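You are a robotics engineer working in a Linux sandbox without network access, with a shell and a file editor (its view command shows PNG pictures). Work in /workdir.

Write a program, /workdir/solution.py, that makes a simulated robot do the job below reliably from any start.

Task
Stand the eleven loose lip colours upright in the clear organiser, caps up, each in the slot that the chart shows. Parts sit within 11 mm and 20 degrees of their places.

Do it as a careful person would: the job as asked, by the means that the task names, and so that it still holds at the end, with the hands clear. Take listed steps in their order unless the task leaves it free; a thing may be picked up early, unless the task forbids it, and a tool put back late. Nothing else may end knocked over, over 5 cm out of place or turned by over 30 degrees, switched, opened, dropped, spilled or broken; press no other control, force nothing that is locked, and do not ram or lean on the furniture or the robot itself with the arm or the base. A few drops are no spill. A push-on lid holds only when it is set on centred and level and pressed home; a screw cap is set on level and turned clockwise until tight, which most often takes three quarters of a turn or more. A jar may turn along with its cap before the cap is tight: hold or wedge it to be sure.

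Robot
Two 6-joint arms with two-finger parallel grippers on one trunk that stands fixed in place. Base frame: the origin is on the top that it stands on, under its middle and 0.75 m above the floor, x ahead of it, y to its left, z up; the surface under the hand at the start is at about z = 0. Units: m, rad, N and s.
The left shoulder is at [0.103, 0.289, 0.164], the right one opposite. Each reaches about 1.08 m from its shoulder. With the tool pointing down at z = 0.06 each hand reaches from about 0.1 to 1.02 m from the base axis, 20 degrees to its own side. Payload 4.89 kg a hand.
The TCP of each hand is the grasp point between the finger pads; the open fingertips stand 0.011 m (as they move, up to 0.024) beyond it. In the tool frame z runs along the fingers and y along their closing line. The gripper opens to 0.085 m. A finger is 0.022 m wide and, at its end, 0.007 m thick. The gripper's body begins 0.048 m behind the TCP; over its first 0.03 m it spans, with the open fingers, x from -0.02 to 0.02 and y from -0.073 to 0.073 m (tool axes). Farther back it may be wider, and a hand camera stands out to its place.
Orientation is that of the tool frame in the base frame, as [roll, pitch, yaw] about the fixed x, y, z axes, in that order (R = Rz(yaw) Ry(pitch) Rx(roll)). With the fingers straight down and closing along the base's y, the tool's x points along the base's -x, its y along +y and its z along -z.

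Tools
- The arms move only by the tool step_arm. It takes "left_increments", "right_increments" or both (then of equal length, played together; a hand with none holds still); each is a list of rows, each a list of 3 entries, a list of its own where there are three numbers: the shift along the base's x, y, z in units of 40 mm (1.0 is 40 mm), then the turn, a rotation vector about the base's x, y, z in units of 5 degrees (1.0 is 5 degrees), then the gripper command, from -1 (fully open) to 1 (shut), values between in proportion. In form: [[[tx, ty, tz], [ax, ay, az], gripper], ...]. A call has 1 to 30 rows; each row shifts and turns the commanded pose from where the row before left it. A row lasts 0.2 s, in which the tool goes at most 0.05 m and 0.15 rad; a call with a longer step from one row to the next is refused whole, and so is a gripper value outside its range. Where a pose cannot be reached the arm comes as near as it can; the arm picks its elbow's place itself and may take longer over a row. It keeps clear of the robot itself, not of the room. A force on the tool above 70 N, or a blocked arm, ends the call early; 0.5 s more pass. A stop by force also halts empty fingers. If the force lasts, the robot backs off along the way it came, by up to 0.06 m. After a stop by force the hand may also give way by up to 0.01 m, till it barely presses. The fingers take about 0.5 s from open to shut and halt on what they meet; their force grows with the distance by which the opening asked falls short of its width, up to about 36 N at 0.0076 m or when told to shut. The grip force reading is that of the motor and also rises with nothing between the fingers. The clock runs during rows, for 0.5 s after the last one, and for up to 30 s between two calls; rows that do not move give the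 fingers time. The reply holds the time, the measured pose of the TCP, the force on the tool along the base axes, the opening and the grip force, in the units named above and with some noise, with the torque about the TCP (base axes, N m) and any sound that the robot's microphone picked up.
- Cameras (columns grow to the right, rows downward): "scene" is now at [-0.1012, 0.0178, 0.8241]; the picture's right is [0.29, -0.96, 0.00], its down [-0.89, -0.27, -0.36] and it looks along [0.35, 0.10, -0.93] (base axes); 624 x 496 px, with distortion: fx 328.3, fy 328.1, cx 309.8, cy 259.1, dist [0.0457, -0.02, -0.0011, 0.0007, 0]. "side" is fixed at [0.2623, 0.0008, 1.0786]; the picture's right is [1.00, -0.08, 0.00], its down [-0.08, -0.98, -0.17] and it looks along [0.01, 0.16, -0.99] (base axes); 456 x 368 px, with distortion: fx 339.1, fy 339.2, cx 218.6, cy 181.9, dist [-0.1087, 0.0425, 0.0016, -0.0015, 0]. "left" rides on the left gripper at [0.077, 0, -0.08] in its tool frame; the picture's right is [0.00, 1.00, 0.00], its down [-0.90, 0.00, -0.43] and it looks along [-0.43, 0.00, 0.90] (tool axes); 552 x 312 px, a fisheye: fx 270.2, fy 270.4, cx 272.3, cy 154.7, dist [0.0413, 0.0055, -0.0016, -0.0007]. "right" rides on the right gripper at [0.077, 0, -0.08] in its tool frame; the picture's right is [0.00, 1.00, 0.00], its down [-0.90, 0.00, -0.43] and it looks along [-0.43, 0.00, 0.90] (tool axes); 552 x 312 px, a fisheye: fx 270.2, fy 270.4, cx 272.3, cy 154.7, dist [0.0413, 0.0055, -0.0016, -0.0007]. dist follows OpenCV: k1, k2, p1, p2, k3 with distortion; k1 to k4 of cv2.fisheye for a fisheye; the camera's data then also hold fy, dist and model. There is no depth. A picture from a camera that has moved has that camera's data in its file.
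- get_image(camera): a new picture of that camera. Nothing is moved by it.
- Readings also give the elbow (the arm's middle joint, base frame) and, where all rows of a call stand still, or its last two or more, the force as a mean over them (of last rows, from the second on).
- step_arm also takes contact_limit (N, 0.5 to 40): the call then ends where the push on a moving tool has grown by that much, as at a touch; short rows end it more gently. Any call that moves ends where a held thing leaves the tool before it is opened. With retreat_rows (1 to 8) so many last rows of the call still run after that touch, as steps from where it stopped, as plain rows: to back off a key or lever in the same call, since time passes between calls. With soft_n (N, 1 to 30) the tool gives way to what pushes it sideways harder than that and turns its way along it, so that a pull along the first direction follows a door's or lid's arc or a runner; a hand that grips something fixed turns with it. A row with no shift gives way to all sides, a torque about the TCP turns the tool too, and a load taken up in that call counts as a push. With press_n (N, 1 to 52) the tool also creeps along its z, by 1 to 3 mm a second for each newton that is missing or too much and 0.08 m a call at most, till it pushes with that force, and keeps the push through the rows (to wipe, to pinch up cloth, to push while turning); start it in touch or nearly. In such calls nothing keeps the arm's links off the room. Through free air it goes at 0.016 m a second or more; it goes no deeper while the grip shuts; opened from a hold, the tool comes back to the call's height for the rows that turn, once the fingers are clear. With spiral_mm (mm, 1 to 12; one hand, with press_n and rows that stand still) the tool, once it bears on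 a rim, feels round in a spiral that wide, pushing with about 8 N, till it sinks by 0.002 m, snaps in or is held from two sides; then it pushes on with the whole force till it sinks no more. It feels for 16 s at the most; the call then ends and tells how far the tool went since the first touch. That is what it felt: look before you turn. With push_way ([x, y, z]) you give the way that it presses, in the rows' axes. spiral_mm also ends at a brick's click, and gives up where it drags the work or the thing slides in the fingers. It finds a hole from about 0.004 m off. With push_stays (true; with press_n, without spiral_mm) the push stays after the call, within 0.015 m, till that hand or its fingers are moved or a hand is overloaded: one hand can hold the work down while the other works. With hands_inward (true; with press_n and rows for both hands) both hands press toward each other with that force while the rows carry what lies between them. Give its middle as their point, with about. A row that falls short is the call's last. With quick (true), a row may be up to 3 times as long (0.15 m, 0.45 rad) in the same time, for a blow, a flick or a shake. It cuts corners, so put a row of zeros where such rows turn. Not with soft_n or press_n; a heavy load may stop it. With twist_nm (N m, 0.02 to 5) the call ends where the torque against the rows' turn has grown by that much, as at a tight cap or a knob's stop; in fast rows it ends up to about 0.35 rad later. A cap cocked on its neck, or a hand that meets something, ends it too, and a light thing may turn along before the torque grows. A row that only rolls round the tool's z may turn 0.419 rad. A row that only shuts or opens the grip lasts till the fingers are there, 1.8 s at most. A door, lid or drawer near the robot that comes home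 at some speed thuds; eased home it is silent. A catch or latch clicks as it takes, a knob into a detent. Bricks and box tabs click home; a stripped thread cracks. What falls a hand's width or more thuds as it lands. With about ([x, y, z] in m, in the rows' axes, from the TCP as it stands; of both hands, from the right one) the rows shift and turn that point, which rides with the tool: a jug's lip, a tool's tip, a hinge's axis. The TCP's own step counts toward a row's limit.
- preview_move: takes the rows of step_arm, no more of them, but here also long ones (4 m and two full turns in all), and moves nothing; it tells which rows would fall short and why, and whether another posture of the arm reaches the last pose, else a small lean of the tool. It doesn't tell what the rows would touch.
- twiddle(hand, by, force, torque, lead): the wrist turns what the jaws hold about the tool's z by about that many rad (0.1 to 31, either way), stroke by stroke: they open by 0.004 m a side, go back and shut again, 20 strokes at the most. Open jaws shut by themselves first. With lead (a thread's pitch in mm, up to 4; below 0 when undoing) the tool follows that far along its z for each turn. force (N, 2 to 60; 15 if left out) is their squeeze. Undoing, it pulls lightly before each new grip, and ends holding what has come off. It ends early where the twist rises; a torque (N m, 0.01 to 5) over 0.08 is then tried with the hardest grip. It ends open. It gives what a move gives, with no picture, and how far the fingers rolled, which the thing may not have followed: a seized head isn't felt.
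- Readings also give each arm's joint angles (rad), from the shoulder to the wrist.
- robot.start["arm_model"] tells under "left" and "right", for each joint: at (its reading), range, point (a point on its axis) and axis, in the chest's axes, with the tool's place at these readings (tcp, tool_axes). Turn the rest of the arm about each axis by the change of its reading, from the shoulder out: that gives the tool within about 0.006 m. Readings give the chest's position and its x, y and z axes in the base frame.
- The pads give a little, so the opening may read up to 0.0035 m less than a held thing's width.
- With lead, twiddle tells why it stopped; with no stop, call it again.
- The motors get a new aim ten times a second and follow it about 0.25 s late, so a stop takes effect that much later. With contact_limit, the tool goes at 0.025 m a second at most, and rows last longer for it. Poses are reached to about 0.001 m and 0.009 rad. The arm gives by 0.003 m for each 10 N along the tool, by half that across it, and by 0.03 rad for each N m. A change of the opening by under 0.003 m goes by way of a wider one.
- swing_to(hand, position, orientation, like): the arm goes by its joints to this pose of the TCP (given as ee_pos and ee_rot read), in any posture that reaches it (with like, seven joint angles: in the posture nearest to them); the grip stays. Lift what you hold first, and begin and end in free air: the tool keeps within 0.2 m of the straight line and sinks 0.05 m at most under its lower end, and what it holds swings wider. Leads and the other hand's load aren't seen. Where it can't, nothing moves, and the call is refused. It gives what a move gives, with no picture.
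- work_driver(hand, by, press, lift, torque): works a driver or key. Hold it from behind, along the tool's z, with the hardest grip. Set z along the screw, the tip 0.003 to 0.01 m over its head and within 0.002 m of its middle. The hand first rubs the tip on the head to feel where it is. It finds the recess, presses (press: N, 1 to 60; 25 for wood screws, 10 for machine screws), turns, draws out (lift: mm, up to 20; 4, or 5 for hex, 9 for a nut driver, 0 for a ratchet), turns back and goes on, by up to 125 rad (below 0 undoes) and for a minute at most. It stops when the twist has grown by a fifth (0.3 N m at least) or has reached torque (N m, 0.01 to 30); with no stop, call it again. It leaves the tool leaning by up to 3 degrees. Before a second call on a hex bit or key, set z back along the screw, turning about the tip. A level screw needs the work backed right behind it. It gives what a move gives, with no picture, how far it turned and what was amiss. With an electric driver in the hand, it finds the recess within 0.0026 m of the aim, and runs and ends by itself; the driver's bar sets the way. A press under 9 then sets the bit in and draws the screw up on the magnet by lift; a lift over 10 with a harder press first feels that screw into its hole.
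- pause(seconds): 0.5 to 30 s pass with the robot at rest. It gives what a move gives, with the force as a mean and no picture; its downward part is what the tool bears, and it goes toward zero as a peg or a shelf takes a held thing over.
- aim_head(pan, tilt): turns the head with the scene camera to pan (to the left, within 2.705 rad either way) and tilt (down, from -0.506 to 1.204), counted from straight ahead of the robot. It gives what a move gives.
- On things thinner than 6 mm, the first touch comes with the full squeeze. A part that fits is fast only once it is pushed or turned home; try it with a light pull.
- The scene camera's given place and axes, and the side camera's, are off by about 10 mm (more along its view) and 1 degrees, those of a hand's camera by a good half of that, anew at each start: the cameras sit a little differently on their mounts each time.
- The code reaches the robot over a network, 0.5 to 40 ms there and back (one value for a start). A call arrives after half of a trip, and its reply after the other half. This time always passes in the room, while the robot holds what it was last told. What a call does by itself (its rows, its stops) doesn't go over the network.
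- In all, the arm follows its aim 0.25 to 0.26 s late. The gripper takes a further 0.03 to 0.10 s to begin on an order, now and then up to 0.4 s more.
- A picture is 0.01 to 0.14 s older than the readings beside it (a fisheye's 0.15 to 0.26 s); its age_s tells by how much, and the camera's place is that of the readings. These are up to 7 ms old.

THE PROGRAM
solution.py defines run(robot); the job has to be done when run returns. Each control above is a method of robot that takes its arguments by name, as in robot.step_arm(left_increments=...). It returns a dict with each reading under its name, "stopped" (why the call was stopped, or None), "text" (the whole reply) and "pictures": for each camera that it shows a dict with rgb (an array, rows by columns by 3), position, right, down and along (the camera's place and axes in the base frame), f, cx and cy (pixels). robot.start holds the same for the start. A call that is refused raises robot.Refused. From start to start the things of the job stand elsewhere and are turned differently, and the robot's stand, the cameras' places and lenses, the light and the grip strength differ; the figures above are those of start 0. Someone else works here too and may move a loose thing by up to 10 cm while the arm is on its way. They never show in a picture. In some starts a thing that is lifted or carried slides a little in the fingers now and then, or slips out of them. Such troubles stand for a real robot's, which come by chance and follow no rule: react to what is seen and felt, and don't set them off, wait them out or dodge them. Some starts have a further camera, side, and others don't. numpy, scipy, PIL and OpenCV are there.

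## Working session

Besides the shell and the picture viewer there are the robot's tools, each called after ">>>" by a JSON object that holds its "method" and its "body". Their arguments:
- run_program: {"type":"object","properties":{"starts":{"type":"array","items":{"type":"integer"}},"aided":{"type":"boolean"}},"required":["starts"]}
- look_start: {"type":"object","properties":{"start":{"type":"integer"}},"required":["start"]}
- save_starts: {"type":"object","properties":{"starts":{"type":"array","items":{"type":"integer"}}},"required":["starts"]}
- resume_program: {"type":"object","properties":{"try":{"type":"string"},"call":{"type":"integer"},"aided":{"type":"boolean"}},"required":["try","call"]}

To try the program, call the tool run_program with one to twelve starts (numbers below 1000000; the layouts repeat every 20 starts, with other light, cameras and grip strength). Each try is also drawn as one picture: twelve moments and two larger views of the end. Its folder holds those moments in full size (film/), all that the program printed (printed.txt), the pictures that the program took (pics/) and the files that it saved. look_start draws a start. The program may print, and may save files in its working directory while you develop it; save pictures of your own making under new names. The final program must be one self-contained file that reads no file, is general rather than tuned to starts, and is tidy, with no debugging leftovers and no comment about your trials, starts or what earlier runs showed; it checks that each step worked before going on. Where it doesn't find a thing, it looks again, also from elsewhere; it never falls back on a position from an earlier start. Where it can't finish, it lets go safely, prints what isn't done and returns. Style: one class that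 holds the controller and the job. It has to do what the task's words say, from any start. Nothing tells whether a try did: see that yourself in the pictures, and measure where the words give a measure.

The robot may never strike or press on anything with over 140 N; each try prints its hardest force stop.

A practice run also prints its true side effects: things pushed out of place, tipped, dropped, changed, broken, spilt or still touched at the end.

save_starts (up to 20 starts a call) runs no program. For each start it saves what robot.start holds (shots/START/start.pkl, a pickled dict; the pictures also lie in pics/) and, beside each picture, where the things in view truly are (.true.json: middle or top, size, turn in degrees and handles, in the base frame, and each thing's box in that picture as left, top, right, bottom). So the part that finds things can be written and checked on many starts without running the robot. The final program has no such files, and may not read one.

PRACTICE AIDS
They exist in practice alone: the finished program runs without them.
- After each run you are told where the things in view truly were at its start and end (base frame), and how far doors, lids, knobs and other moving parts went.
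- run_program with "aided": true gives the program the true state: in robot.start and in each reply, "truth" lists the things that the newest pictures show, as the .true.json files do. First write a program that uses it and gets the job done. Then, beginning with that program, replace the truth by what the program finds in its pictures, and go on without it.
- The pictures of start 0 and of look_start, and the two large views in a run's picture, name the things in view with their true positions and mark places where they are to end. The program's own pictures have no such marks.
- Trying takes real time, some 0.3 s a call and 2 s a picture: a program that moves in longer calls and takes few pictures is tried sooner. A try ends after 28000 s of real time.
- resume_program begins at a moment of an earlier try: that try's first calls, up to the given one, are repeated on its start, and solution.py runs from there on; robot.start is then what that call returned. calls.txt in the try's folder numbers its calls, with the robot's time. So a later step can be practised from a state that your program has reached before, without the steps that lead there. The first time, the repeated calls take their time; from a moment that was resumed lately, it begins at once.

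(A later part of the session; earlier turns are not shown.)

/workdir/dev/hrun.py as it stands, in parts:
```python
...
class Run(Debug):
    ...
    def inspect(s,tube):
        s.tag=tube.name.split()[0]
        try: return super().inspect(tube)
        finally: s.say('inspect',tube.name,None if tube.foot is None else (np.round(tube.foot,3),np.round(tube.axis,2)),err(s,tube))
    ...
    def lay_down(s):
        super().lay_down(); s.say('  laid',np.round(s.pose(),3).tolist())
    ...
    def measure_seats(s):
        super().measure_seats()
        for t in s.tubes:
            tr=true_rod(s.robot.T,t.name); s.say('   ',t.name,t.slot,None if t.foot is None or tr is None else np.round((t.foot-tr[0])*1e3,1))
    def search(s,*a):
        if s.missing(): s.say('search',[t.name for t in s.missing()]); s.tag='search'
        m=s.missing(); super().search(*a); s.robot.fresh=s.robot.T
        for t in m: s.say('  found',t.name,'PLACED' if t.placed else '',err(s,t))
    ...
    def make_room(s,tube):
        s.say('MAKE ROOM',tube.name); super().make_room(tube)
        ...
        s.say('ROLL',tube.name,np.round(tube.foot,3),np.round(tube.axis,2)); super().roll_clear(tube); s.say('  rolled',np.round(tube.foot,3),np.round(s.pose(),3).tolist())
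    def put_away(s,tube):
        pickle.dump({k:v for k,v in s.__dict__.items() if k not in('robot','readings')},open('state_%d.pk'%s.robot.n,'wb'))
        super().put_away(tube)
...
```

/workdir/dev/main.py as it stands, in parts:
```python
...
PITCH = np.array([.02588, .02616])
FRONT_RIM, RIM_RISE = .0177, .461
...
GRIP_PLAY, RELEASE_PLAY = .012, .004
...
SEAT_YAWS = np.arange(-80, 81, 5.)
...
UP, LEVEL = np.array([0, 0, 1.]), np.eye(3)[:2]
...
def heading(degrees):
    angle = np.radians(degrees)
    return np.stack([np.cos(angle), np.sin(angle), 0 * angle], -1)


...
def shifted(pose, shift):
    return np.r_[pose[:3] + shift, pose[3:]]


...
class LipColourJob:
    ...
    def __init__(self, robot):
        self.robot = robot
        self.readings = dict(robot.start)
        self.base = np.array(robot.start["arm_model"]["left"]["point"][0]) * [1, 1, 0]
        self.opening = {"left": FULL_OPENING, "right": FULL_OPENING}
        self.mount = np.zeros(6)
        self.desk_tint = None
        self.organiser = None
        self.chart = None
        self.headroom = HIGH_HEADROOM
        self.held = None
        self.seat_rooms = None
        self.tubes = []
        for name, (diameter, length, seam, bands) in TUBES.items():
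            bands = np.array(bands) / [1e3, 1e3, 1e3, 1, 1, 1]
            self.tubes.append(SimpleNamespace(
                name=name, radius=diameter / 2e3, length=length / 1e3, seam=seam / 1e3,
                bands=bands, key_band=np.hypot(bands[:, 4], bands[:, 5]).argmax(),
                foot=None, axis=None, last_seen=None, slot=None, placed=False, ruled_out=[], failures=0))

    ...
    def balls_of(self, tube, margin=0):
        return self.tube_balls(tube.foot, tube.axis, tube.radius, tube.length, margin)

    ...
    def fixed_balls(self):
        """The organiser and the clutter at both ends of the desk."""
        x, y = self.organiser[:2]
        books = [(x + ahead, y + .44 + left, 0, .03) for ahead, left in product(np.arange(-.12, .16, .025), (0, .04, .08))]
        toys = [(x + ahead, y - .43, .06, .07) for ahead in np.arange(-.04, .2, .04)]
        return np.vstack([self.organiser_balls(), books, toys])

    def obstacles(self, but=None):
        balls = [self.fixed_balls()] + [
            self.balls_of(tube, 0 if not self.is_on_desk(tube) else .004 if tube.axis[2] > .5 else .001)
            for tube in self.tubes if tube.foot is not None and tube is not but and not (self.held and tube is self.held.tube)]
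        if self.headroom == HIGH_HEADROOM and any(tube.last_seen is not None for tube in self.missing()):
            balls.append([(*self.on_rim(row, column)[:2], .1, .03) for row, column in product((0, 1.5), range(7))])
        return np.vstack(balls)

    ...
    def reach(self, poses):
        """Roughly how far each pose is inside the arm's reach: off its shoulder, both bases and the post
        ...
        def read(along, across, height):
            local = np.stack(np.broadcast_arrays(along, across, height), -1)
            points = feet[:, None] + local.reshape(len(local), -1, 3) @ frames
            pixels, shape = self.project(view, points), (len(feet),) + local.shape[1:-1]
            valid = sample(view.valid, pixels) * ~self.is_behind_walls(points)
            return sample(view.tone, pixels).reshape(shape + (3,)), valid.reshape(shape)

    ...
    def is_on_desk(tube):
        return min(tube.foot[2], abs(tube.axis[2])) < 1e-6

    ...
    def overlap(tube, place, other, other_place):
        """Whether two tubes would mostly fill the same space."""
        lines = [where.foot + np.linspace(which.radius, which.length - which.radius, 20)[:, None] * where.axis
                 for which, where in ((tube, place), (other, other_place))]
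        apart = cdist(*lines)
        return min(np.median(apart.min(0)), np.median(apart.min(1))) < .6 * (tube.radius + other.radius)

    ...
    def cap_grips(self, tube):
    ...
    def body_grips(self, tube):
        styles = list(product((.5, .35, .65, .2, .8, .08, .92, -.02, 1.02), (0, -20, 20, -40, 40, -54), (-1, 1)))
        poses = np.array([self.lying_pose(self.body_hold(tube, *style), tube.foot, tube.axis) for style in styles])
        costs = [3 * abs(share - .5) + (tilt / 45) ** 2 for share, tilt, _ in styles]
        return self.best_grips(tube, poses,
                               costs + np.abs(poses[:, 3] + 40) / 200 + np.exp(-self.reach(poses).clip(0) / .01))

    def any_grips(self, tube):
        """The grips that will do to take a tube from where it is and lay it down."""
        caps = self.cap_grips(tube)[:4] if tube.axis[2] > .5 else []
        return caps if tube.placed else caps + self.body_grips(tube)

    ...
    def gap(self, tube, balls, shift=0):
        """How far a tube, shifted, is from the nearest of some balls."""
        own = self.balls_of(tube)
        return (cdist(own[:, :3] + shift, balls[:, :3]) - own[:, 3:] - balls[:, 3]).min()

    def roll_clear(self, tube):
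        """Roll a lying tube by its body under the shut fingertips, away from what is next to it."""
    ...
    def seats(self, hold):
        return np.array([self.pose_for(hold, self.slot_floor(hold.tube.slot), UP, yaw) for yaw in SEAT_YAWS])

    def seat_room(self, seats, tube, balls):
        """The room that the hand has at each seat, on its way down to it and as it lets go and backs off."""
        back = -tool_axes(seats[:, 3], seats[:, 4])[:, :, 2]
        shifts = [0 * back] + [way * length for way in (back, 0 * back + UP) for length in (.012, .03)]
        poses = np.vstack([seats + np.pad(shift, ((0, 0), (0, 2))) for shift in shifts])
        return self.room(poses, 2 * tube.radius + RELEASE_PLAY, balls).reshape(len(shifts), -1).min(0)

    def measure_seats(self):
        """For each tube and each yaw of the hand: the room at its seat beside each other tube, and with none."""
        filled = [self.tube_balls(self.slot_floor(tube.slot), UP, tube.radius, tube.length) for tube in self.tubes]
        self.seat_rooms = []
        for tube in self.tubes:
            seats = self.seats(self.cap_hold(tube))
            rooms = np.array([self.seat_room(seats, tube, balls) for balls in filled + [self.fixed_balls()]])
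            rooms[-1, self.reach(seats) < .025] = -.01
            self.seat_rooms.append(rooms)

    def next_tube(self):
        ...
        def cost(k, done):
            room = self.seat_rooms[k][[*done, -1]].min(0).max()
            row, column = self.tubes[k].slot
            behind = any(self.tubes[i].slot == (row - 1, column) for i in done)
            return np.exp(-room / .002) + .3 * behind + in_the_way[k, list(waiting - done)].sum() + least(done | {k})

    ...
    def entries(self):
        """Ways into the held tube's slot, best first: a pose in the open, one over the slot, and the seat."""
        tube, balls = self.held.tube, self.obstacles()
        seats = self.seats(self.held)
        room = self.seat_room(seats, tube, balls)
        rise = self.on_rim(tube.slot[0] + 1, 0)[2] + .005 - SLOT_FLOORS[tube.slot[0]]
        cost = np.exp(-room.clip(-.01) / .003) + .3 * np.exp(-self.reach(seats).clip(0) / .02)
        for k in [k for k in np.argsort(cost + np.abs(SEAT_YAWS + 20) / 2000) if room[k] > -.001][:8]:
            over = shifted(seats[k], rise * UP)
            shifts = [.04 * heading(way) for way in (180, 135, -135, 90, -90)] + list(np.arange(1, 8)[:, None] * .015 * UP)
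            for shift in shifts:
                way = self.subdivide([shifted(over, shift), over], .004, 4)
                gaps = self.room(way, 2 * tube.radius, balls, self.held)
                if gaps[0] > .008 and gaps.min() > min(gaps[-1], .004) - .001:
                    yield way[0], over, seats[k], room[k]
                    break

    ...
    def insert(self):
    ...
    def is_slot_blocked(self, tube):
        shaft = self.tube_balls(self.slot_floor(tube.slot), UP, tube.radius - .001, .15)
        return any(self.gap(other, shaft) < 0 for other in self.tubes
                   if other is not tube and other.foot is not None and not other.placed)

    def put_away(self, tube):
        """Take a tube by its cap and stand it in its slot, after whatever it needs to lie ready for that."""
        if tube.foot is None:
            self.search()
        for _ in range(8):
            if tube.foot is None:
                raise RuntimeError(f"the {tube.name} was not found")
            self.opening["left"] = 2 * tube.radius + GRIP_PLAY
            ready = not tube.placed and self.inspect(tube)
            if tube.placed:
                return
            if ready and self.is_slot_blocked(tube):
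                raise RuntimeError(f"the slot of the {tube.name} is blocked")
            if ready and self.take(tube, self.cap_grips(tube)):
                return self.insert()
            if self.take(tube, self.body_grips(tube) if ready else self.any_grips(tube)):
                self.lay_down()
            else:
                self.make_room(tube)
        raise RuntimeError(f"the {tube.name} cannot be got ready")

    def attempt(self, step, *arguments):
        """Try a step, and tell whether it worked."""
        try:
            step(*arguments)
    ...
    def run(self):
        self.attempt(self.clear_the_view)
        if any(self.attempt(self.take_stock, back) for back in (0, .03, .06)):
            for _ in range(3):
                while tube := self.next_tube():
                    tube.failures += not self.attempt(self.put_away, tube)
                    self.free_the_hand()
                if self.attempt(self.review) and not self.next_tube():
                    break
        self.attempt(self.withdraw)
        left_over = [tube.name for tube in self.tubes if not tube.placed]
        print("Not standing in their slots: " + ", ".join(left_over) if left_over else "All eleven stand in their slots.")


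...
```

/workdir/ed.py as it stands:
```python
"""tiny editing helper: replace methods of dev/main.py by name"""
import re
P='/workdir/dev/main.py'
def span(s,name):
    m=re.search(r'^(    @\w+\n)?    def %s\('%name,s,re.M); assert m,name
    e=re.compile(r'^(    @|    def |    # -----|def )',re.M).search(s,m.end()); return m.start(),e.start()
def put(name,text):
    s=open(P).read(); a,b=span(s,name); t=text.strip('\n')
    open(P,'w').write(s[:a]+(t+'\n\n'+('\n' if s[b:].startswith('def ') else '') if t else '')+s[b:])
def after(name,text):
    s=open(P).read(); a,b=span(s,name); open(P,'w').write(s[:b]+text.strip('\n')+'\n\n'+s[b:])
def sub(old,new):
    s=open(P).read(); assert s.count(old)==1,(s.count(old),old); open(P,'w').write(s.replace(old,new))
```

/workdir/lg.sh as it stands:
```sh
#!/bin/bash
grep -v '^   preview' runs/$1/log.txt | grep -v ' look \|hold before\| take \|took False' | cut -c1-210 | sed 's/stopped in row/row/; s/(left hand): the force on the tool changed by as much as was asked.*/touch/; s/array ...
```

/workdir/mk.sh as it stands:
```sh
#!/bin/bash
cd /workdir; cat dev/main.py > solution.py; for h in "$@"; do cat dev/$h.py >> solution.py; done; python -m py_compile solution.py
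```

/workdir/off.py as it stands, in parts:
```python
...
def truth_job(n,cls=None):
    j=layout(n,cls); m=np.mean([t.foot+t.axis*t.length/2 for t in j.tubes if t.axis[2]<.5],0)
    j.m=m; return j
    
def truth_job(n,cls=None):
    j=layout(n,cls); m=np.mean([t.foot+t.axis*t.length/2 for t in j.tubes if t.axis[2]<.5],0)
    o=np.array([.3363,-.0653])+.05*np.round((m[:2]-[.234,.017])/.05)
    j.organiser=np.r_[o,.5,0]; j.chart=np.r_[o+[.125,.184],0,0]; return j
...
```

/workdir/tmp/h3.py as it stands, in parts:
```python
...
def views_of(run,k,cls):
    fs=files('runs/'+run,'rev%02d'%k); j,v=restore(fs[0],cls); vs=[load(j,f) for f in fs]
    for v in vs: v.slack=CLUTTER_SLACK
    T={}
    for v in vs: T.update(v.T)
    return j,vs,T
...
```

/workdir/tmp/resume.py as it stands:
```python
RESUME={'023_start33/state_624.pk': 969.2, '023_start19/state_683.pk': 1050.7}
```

```bash
cd /workdir; ./lg.sh 024_start33 | cut -c1-175 | head -120
```

```text
 0 970.1 0 resumed 023_start33/state_624.pk
 0 970.1 0 review 8 pale pink gloss
 24 991.5 57 REV pale pink gloss off true [22,41,40] t47 err [-1.0,0.6,-0.1]
 24 991.5 57 REV cherry gloss lost missing; true [-97,-54,8] t90
 24 991.5 57 inspect pale pink gloss (([ 0.335,-0.125,0.019]),([0.72,0.02,0.7 ])) true [22,41,40] t47 err [-1.0,0.6,-0.1]
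 24 991.5 58 MAKE ROOM pale pink gloss
 31 1030.5 92 took True [0.334,-0.091,0.112,-30.0,44.805] w 0.0195
 stop 35 [0.3716,0.0581,0.0266] [1.2,0.2,0.0] row 5 touch
 37 1043.0 115 laid [0.372,0.058,0.057,74.92,-44.805]
 37 1043.0 115 review 9 pale pink gloss
 61 1065.3 176 REV pale pink gloss off true [22,41,40] t47 err [-0.9,0.6,-0.2]
 61 1065.3 176 REV cherry gloss lost missing; true [-97,-54,8] t90
 61 1065.3 176 inspect pale pink gloss (([ 0.336,-0.125,0.018]),([0.7 ,0.02,0.71])) true [22,41,40] t47 err [-0.9,0.6,-0.2]
 61 1065.3 177 MAKE ROOM pale pink gloss
 68 1099.7 215 took True [0.332,-0.154,0.128,-0.023,44.805] w 0.0218
 stop 72 [0.3241,0.1176,0.0269] [0.8,0.5,1.3] row 5 touch
 74 1113.2 238 laid [0.324,0.117,0.057,74.977,-45.092]
 74 1113.2 238 review 10 pale pink gloss
 98 1134.8 299 REV pale pink gloss off true [22,41,40] t47 err [-0.7,0.5,0.2]
 98 1134.8 299 REV cherry gloss lost missing; true [-97,-54,8] t90
 98 1134.8 299 inspect pale pink gloss (([ 0.336,-0.125,0.019]),([0.71,0.02,0.7 ])) true [22,41,40] t47 err [-0.7,0.5,0.2]
 105 1169.8 341 took True [0.347,-0.126,0.1,1.581,24.408] w 0.0179
 stop 109 [0.3859,0.1221,0.0318] [0.5,0.9,1.1] row 4 touch
 111 1181.7 368 laid [0.386,0.122,0.062,89.874,-20.111]
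 115 1185.1 374 inspect pale pink gloss (([0.387,0.084,0.009]),([-0.01,1. ,0. ])) true [50,282,9] t90 err [1.0,-2.1,0.0]
 121 1191.1 381 took True [0.387,0.165,0.027,90.676,-44.92] w 0.0175
 125 1198.0 396 hold true [-28,41,67] t1 err [0.4,-0.5,-2.0]
 stop 131 [0.3324,-0.1207,0.0825] [0.2,0.1,1.8] row 6 touch
 stop 132 [0.3324,-0.1207,0.0825] [-0.3,-0.5,0.8] row 3 touch
 132 1207.9 411 lowered [0.332,-0.121,0.082,-20.087,44.977] foot off [ 0.3 -0.4 -1.6] axis [0.002 0. 1. ] F [-0.3,-0.5,0.8]
 136 1212.5 417 placed pale pink gloss true [13,40,33] t0 err [-0.4,-0.5,0.0]
 136 1212.5 417 search ['cherry gloss']
 137 1214.3 418 review 11 None
 161 1235.1 461 REV cherry gloss lost missing; true [-97,-54,8] t90
 165 1255.5 475 found cherry gloss true [-97,-54,8] t90 err [2.2,0.4,-0.5]
 169 1259.8 481 inspect cherry gloss (([ 0.276,-0.225,0.008]),([-0.99,0.13,0. ])) true [-97,-54,8] t90 err [0.6,-0.6,-0.5]
 174 1266.2 488 took True [0.173,-0.212,0.028,-7.311,-19.595] w 0.0147
 stop 178 [0.3866,0.1766,0.0275] [-1.0,0.1,0.5] row 4 touch
 180 1278.4 503 laid [0.387,0.177,0.056,-90.218,-19.882]
 184 1286.5 512 inspect cherry gloss (([0.386,0.071,0.008]),([0.01,1. ,0. ])) true [50,276,8] t90 err [0.3,-2.0,-0.5]
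 190 1292.5 518 took True [0.387,0.171,0.026,89.301,-45.206] w 0.0151
 194 1299.5 529 hold true [-26,-35,73] t0 err [-0.3,-0.6,-1.9]
 stop 200 [0.3307,-0.1984,0.1014] [-0.8,0.3,0.5] row 6 touch
 stop 201 [0.3308,-0.1988,0.1014] [-0.7,-0.7,1.0] row 3 touch
 201 1309.4 543 lowered [0.331,-0.199,0.101,-20.03,44.92] foot off [-0.8 -0.2 -1.3] axis [-0.002 0. 1. ] F [-0.7,-0.7,1.0]
 205 1313.8 548 placed cherry gloss true [12,-39,40] t0 err [1.1,0.1,-0.5]
 209 1320.3 555 inspect yellow gloss (([0.299,0.033,0.011]),([0.32,0.95,0. ])) true [-28,229,11] t90 err [0.1,-2.1,0.0]
 214 1325.5 560 took True [0.326,0.114,0.029,71.711,-45.092] w 0.0220
 214 1325.5 560 TROUBLE there is no way to the slot of the yellow gloss
 stop 218 [0.3857,0.1692,0.0289] [-0.4,-0.2,0.7] row 5 touch
 220 1334.2 571 laid [0.386,0.169,0.058,89.874,-44.977]
 224 1337.2 576 inspect yellow gloss (([0.385,0.083,0.011]),([0.04,1. ,0. ])) true [50,280,11] t90 err [0.5,-1.5,0.0]
 230 1343.1 581 took True [0.388,0.168,0.029,88.327,-45.092] w 0.0221
 230 1343.1 581 TROUBLE there is no way to the slot of the yellow gloss
 stop 234 [0.3294,0.1169,0.0288] [0.0,0.1,0.9] row 4 touch
 236 1351.6 591 laid [0.329,0.118,0.059,74.69,-44.977]
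 240 1354.9 598 inspect black lipstick (([ 0.351,-0.01 ,0.01 ]),([0.24,0.97,0. ])) true [19,170,10] t90 err [-0.4,-0.7,-0.5]
 246 1361.2 603 took True [0.368,0.058,0.028,76.237,-45.092] w 0.0196
 250 1369.2 617 hold true [-27,65,49] t0 err [-0.4,-0.2,-0.4]
 stop 257 [0.3443,-0.0828,0.0726] [0.6,-0.1,0.6] row 6 touch
 stop 258 [0.3444,-0.0826,0.0726] [-0.7,-0.3,0.3] row 3 touch
 258 1379.8 635 lowered [0.344,-0.083,0.073,-80.076,44.633] foot off [-1.1 0.1 -0.8] axis [ 0.002 -0.005 1. ] F [-0.7,-0.3,0.3]
 262 1384.2 643 placed black lipstick true [11,66,17] t0 err [1.4,-0.3,0.0]
 266 1389.7 651 inspect coral gloss (([ 0.283,-0.252,0.007]),([-1. ,0.06,0. ])) true [-88,-83,7] t90 err [0.3,-1.0,0.0]
 271 1395.8 657 took True [0.235,-0.25,0.025,-3.815,-0.115] w 0.0144
 stop 275 [0.3883,0.0732,0.0254] [0.4,-0.4,0.1] row 5 touch
 277 1407.7 678 laid [0.388,0.073,0.055,-90.103,-0.115]
 282 1416.7 690 inspect coral gloss (([0.387,0.024,0.007]),([0.01,1. ,0. ])) true [52,226,7] t90 err [-0.7,-1.1,0.0]
 287 1421.7 695 took True [0.388,0.122,0.026,89.473,-44.805] w 0.0143
 291 1428.4 709 hold true [38,38,158] t0 err [0.5,0.5,-1.6]
 stop 297 [0.3579,-0.1168,0.1042] [0.4,-0.2,1.6] row 7 touch
 stop 298 [0.3579,-0.1167,0.1042] [1.1,-0.5,1.0] row 2 touch
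 298 1439.6 728 lowered [0.358,-0.117,0.104,-30.286,45.092] foot off [-0.3 0. -1.4] axis [ 0.002 -0.001 1. ] F [1.1,-0.5,1.0]
 302 1443.7 735 placed coral gloss true [38,39,42] t0 err [0.5,0.7,0.5]
 306 1448.3 741 inspect nude gloss (([ 0.287,-0.167,0.006]),([-1. ,0.01,0. ])) true [-91,0,7] t90 err [-0.4,-0.2,-0.5]
 311 1454.1 747 took True [0.228,-0.165,0.026,-0.435,0.229] w 0.0130
 stop 315 [0.3865,0.0767,0.0257] [0.5,0.0,0.1] row 4 touch
 317 1465.2 763 laid [0.386,0.075,0.057,-90.218,0.172]
 322 1474.4 775 inspect nude gloss (([0.386,0.016,0.006]),([0.01,1. ,0. ])) true [50,226,7] t90 err [0.2,-1.6,-0.5]
 327 1480.0 781 took True [0.387,0.135,0.026,89.587,-45.092] w 0.0133
 331 1486.6 792 hold true [38,108,91] t0 err [0.2,0.0,-1.3]
 stop 337 [0.3557,-0.0937,0.1258] [-0.7,0.4,1.2] row 5 touch
 stop 338 [0.3556,-0.0937,0.1258] [0.5,0.3,2.0] row 3 touch
 338 1497.0 808 lowered [0.356,-0.094,0.126,-14.816,44.92] foot off [ 0.1 0.6 -1.1] axis [0.001 0.006 1. ] F [0.5,0.3,2.0]
 342 1501.3 814 placed nude gloss true [38,67,50] t0 err [0.3,-1.1,0.0]
 346 1507.7 822 inspect yellow gloss (([0.305,0.036,0.011]),([0.28,0.96,0. ])) true [-21,231,11] t90 err [-2.2,-1.6,0.0]
 351 1512.6 828 took True [0.329,0.117,0.03,74.232,-45.034] w 0.0218
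 351 1512.6 828 TROUBLE there is no way to the slot of the yellow gloss
 stop 355 [0.3717,0.066,0.0293] [0.2,0.3,0.4] row 5 touch
 357 1521.4 842 laid [0.373,0.067,0.059,75.091,-45.206]
 361 1524.5 847 inspect yellow gloss (([ 0.35 ,-0.016,0.011]),([0.27,0.96,0. ])) true [22,180,11] t90 err [0.4,-2.3,0.0]
 366 1529.8 853 took True [0.374,0.065,0.029,73.774,-44.805] w 0.0222
 366 1529.8 853 TROUBLE there is no way to the slot of the yellow gloss
 stop 370 [0.3713,0.1176,0.0294] [-0.2,0.1,1.4] row 3 touch
 372 1538.5 865 laid [0.371,0.118,0.061,75.034,-44.691]
 376 1541.5 870 inspect yellow gloss (([0.345,0.037,0.011]),([0.3 ,0.96,0. ])) true [20,231,11] t90 err [-2.2,-0.7,0.0]
 381 1546.8 875 took True [0.37,0.115,0.029,72.971,-45.092] w 0.0220
 381 1546.8 875 TROUBLE there is no way to the slot of the yellow gloss
 stop 385 [0.3727,0.0651,0.0289] [1.0,-2.0,1.0] row 4 touch
 387 1555.7 889 laid [0.372,0.065,0.06,74.92,-45.092]
 387 1555.7 889 review 12 None
 413 1587.3 940 end; previews 77
```

```bash
cd /workdir; cat > tmp/g7.py <<'E'
from off import *
for n in (0,3):
  j=truth_job(n); j.measure_seats(); print(j.organiser)
  for k,t in enumerate(j.tubes):
    R=j.seat_rooms[k]; others=[i for i in range(11) if i!=k]
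    room=lambda w: R[[i for i in others if i!=w]+[-1]].min(0).max()*1e3
    b=sorted(others,key=room,reverse=True)[:2]
    print('  ',t.name[:6],'all %.1f'%room(None),[(j.tubes[i].name[:5],round(room(i),1)) for i in b])
E
python tmp/g7.py
```

```text
[ 0.3363 -0.0653  0.5     0.    ]
   red an all 2.5 [('lilac', np.float64(12.6)), ('cherr', np.float64(12.3))]
   black  all 3.1 [('pale ', np.float64(14.3)), ('nude ', np.float64(11.2))]
   yellow all -3.0 [('pale ', np.float64(12.1)), ('cherr', np.float64(1.4))]
   pale p all -3.6 [('black', np.float64(2.2)), ('yello', np.float64(1.2))]
   lilac  all 1.5 [('grey ', np.float64(3.5)), ('red a', np.float64(1.5))]
   grey g all -4.5 [('lilac', np.float64(-1.7)), ('rose ', np.float64(-2.4))]
   rose g all -3.5 [('mauve', np.float64(1.4)), ('grey ', np.float64(0.9))]
   mauve  all -2.9 [('rose ', np.float64(1.6)), ('coral', np.float64(1.4))]
   coral  all -3.0 [('mauve', np.float64(2.6)), ('nude ', np.float64(2.2))]
   nude g all 8.6 [('coral', np.float64(11.1)), ('red a', np.float64(8.6))]
   cherry all 9.3 [('red a', np.float64(12.7)), ('grey ', np.float64(10.4))]
[ 0.2863 -0.1153  0.5     0.    ]
   red an all 2.5 [('lilac', np.float64(12.6)), ('cherr', np.float64(12.3))]
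   black  all 3.1 [('pale ', np.float64(14.3)), ('nude ', np.float64(11.2))]
   yellow all -3.0 [('pale ', np.float64(12.1)), ('cherr', np.float64(1.4))]
   pale p all -3.6 [('black', np.float64(2.2)), ('yello', np.float64(1.2))]
   lilac  all 1.5 [('grey ', np.float64(3.5)), ('red a', np.float64(1.5))]
   grey g all -4.5 [('lilac', np.float64(-1.7)), ('rose ', np.float64(-2.4))]
   rose g all -3.5 [('mauve', np.float64(1.4)), ('grey ', np.float64(0.9))]
   mauve  all -2.9 [('rose ', np.float64(1.6)), ('coral', np.float64(1.4))]
   coral  all -3.0 [('mauve', np.float64(2.6)), ('nude ', np.float64(2.2))]
   nude g all 8.6 [('coral', np.float64(11.1)), ('red a', np.float64(8.6))]
   cherry all 9.3 [('red a', np.float64(12.7)), ('grey ', np.float64(10.4))]
```

```bash
cd /workdir; cat > tmp/e3.py <<'E'
from ed import *
sub('''        self.seat_rooms = None
''','')
sub('''foot=None, axis=None, last_seen=None, slot=None, placed=False, ruled_out=[], failures=0))''','''foot=None, axis=None, last_seen=None, ruled_out=[],
                slot=None, seat_rooms=None, placed=False, failures=0))''')
sub('''        self.seat_rooms = []
''','')
sub('''            rooms = np.array([self.seat_room(seats, tube, balls) for balls in filled + [self.fixed_balls()]])
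            rooms[-1, self.reach(seats) < .025] = -.01
            self.seat_rooms.append(rooms)
''','''            tube.seat_rooms = np.array([self.seat_room(seats, tube, balls) for balls in filled + [self.fixed_balls()]])
            tube.seat_rooms[-1, self.reach(seats) < .025] = -.01

    @staticmethod
    def room_among(tube, others):
        """The most room that the hand can have at a tube's seat while the tubes with these numbers are placed."""
        return tube.seat_rooms[[*others, -1]].min(0).max()

    def open_seat(self, tube):
        """Where its neighbours leave the hand no room at a tube's seat, lay one aside; tells whether it did."""
        placed = {k for k, other in enumerate(self.tubes) if other.placed}
        if self.room_among(tube, placed) > -.001:
            return False
        for k in sorted(placed, key=lambda k: -self.room_among(tube, placed - {k}))[:3]:
            other = self.tubes[k]
            if other.failures < 3 and self.take(other, self.any_grips(other)):
                other.failures += 1
                self.lay_down()
                return True
        raise RuntimeError(f"the slot of the {tube.name} is closed in")
''')
sub('''            room = self.seat_rooms[k][[*done, -1]].min(0).max()
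''','''            room = self.room_among(self.tubes[k], done)
''')
put('put_away','''    def put_away(self, tube):
        """Take a tube by its cap and stand it in its slot, after whatever it needs to lie ready for that.
        It goes no further where a tube has been taken out of the organiser, as that changes the order."""
        if tube.foot is None:
            self.search()
        for _ in range(8):
            if tube.foot is None:
                raise RuntimeError(f"the {tube.name} was not found")
            self.opening["left"] = 2 * tube.radius + GRIP_PLAY
            ready = not tube.placed and self.inspect(tube)
            if tube.placed or ready and self.open_seat(tube):
                return
            if ready and self.is_slot_blocked(tube):
                raise RuntimeError(f"the slot of the {tube.name} is blocked")
            if ready and self.take(tube, self.cap_grips(tube)):
                return self.insert()
            if not self.take(tube, self.body_grips(tube) if ready else self.any_grips(tube)):
                self.make_room(tube)
                continue
            self.lay_down()
            if not ready:
                return
        raise RuntimeError(f"the {tube.name} cannot be got ready")
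''')
E
python tmp/e3.py; cat > tmp/g8.py <<'E'
from off import *
from tmp.h2 import rod
from tmp.g3 import views_of
for run,k,name in (('023_start33',9,'rose'),('023_start19',12,'rose'),('023_start21',6,'mauve'),('023_start32',5,'pale'),('022_start13',10,'rose'),('022_start14',10,'coral'),('022_start13',26,'cherry'),('022_start13',7,'pale')):
    j,vs,T=views_of(run,k); t=j.by[name]; t.foot,t.axis=rod(j,T,t); t.placed=False
    for o in j.tubes:
        if o is not t and not o.placed: o.foot=None
    class Stop(Exception): pass
    seq=[]
    def take(o,g): 
        seq.append(o.name[:5]); o.foot=None; o.placed=False; return True
    j.take=take; j.lay_down=lambda:None
    try:
        while not j.any_grips(t): j.make_room(t)
        res='free'
    except RuntimeError as e: res='STUCK'
    for o in j.tubes:
        if o is not t: o.foot=None
    print(run,name,np.round(t.axis,2),seq,res,'alone',len(j.cap_grips(t)),len(j.body_grips(t)))
E
python tmp/g8.py
```

```text
023_start33 rose [0.29 0.37 0.88] ['mauve', 'cherr', 'yello'] STUCK alone 0 0
023_start19 rose [0.27 0.34 0.9 ] ['mauve', 'grey ', 'yello'] STUCK alone 0 0
023_start21 mauve [ 0.24 -0.22  0.95] ['rose ', 'coral', 'pale '] STUCK alone 0 0
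023_start32 pale [ 0.2  -0.23  0.95] ['coral', 'mauve', 'black'] STUCK alone 2 10
022_start13 rose [0.25 0.34 0.91] ['mauve', 'yello'] STUCK alone 0 0
022_start14 coral [-0.41 -0.36  0.84] [] free alone 0 2
022_start13 cherry [0.08 0.45 0.89] ['yello'] STUCK alone 0 0
022_start13 pale [0.2  0.3  0.93] ['black'] STUCK alone 0 3
```

```bash
cd /workdir; cat > tmp/e4.py <<'E'
from ed import *
put('make_room','''    def grips_without(self, tube, others):
        """How many grips a tube would have with some others out of the way."""
        tubes, self.tubes = self.tubes, [kept for kept in self.tubes if not any(kept is other for other in others)]
        grips, self.tubes = self.any_grips(tube), tubes
        return len(grips)

    def make_room(self, tube):
        """Lay aside the neighbour that is most in the way, or else roll the tube away from its neighbours.
        Neighbours are taken out of their slots only where that frees a stranded tube."""
        stranded = not self.is_on_desk(tube)
        near = [other for other in self.tubes if other is not tube and other.foot is not None
                and self.gap(tube, self.balls_of(other)) < (.02 if stranded else .012) and self.any_grips(other)]
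        if not (stranded and tube.failures < 3 and self.grips_without(tube, near)):
            near = [other for other in near if not other.placed]
        if near:
            other = max(near, key=lambda other: (min(self.grips_without(tube, [other]), 4), not other.placed,
                                                 -self.gap(tube, self.balls_of(other))))
            if not other.placed:
                self.inspect(other)
            if self.take(other, self.any_grips(other)):
                return self.lay_down()
        if abs(tube.axis[2]) > 1e-6:
            raise RuntimeError(f"the fingers have no room at the {tube.name}")
        self.roll_clear(tube)
''')
E
python tmp/e4.py; sed -i "s/^for run,k,name in (/for run,k,name in (('023_start19',12,'pale'),('023_start19',12,'cherry'),('023_start33',9,'pale'),/; s/t.foot,t.axis=rod(j,T,t); t.placed=False/t.foot,t.axis=rod(j,T,t) if t.placed else (t.foot,t.axis); t.placed=False/" tmp/g8.py; python tmp/g8.py; awk 'length>120' dev/main.py | cut -c1-140; python -m pyflakes dev/main.py 2>&1 | head
```

```text
023_start19 pale [0.73 0.02 0.69] ['yello'] free alone 0 24
023_start19 cherry [0.25 0.38 0.89] ['grey ', 'red a'] free alone 0 16
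023_start33 pale [0.69 0.03 0.72] ['mauve'] free alone 0 22
023_start33 rose [0.29 0.37 0.88] [] STUCK alone 0 0
023_start19 rose [0.27 0.34 0.9 ] [] STUCK alone 0 0
023_start21 mauve [ 0.24 -0.22  0.95] [] STUCK alone 0 0
023_start32 pale [ 0.2  -0.23  0.95] [] STUCK alone 2 10
022_start13 rose [0.25 0.34 0.91] [] STUCK alone 0 0
022_start14 coral [-0.41 -0.36  0.84] [] free alone 0 2
022_start13 cherry [0.08 0.45 0.89] [] STUCK alone 0 0
022_start13 pale [0.2  0.3  0.93] [] STUCK alone 0 3
        return (abs(row - 2) < 2) & (abs(column - 3) < 3) & (points[..., 2] < FRONT_RIM + RIM_RISE * PITCH[0] * (row - .3))
        books = [(x + ahead, y + .44 + left, 0, .03) for ahead, left in product(np.arange(-.12, .16, .025), (0, .04, .08))]
            for tube in self.tubes if tube.foot is not None and tube is not but and not (self.held and tube is self.held.tube)]
            pose, ball = np.nonzero(np.abs(local[..., 2] - (low[2] + high[2]) / 2) < (high[2] - low[2]) / 2 + radii + most)
                if seen.score < least + .2 * ruled_out or any(self.overlap(tube, seen, other, other) for other in known):
            scores += np.sqrt(high - low) * map_coordinates(volume, ((spine - corner) / step).T, order=0, cval=-2).mean(0)
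            shifts = [.04 * heading(way) for way in (180, 135, -135, 90, -90)] + list(np.arange(1, 8)[:, None] * .015 * UP)
        print("Not standing in their slots: " + ", ".join(left_over) if left_over else "All eleven stand in their slots.")
python3.13: No module named pyflakes
```

```bash
cd /workdir; cat > tmp/e5.py <<'E'
from ed import *
sub('''        return (abs(row - 2) < 2) & (abs(column - 3) < 3) & (points[..., 2] < FRONT_RIM + RIM_RISE * PITCH[0] * (row - .3))
''','''        low = points[..., 2] < FRONT_RIM + RIM_RISE * PITCH[0] * (row - .3)
        return low & (abs(row - 2) < 2) & (abs(column - 3) < 3)
''')
sub('''        books = [(x + ahead, y + .44 + left, 0, .03) for ahead, left in product(np.arange(-.12, .16, .025), (0, .04, .08))]
''','''        books = [(x + ahead, y + left, 0, .03) for ahead, left in product(np.arange(-.12, .16, .025), (.44, .48, .52))]
''')
sub('''        balls = [self.fixed_balls()] + [
            self.balls_of(tube, 0 if not self.is_on_desk(tube) else .004 if tube.axis[2] > .5 else .001)
            for tube in self.tubes if tube.foot is not None and tube is not but and not (self.held and tube is self.held.tube)]
''','''        held = self.held and self.held.tube
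        balls = [self.fixed_balls()] + [
            self.balls_of(tube, 0 if not self.is_on_desk(tube) else .004 if tube.axis[2] > .5 else .001)
            for tube in self.tubes if tube.foot is not None and tube is not but and tube is not held]
''')
sub('''            pose, ball = np.nonzero(np.abs(local[..., 2] - (low[2] + high[2]) / 2) < (high[2] - low[2]) / 2 + radii + most)
''','''            pose, ball = np.nonzero(np.maximum(low[2] - local[..., 2], local[..., 2] - high[2]) < radii + most)
''')
sub('''                if seen.score < least + .2 * ruled_out or any(self.overlap(tube, seen, other, other) for other in known):
''','''                taken = any(self.overlap(tube, seen, other, other) for other in known)
                if taken or seen.score < least + .2 * ruled_out:
''')
sub('''            scores += np.sqrt(high - low) * map_coordinates(volume, ((spine - corner) / step).T, order=0, cval=-2).mean(0)
''','''            shown = map_coordinates(volume, ((spine - corner) / step).T, order=0, cval=-2)
            scores += np.sqrt(high - low) * shown.mean(0)
''')
sub('''        for k in [k for k in np.argsort(cost + np.abs(SEAT_YAWS + 20) / 2000) if room[k] > -.001][:8]:
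            over = shifted(seats[k], rise * UP)
            shifts = [.04 * heading(way) for way in (180, 135, -135, 90, -90)] + list(np.arange(1, 8)[:, None] * .015 * UP)
''','''        shifts = np.vstack([.04 * heading([180, 135, -135, 90, -90]), np.arange(1, 8)[:, None] * .015 * UP])
        for k in [k for k in np.argsort(cost + np.abs(SEAT_YAWS + 20) / 2000) if room[k] > -.001][:8]:
            over = shifted(seats[k], rise * UP)
''')
sub('''        left_over = [tube.name for tube in self.tubes if not tube.placed]
        print("Not standing in their slots: " + ", ".join(left_over) if left_over else "All eleven stand in their slots.")
''','''        left_over = ", ".join(tube.name for tube in self.tubes if not tube.placed)
        print(f"Not standing in their slots: {left_over}." if left_over else "All eleven stand in their slots.")
''')
E
python tmp/e5.py; awk 'length>120' dev/main.py; python - <<'E'
import ast,re,collections
s=open('/workdir/dev/main.py').read(); t=ast.parse(s)
w=collections.Counter(re.findall(r'\w+',s))
for n in ast.walk(t):
    if isinstance(n,ast.FunctionDef):
        if w[n.name]<2: print('unused def',n.name)
        st={x.id for x in ast.walk(n) if isinstance(x,ast.Name) and isinstance(x.ctx,ast.Store)}|{a.arg for a in n.args.args}
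        ld={x.id for x in ast.walk(n) if isinstance(x,ast.Name) and isinstance(x.ctx,ast.Load)}
        if st-ld-{'_'}: print(n.name,st-ld-{'_'})
    if isinstance(n,(ast.Import,ast.ImportFrom)):
        for a in n.names:
            if w[a.asname or a.name]<2: print('import',a.name)
for k,c in w.items():
    if k.isupper() and len(k)>3 and c<2: print('const',k)
E
cp dev/main.py dev/v7.py; ./mk.sh; wc solution.py
```

```text
unused def __init__
const INTER_LINEAR
const INTER_AREA
const TM_CCORR
 1513 10340 86077 solution.py
```

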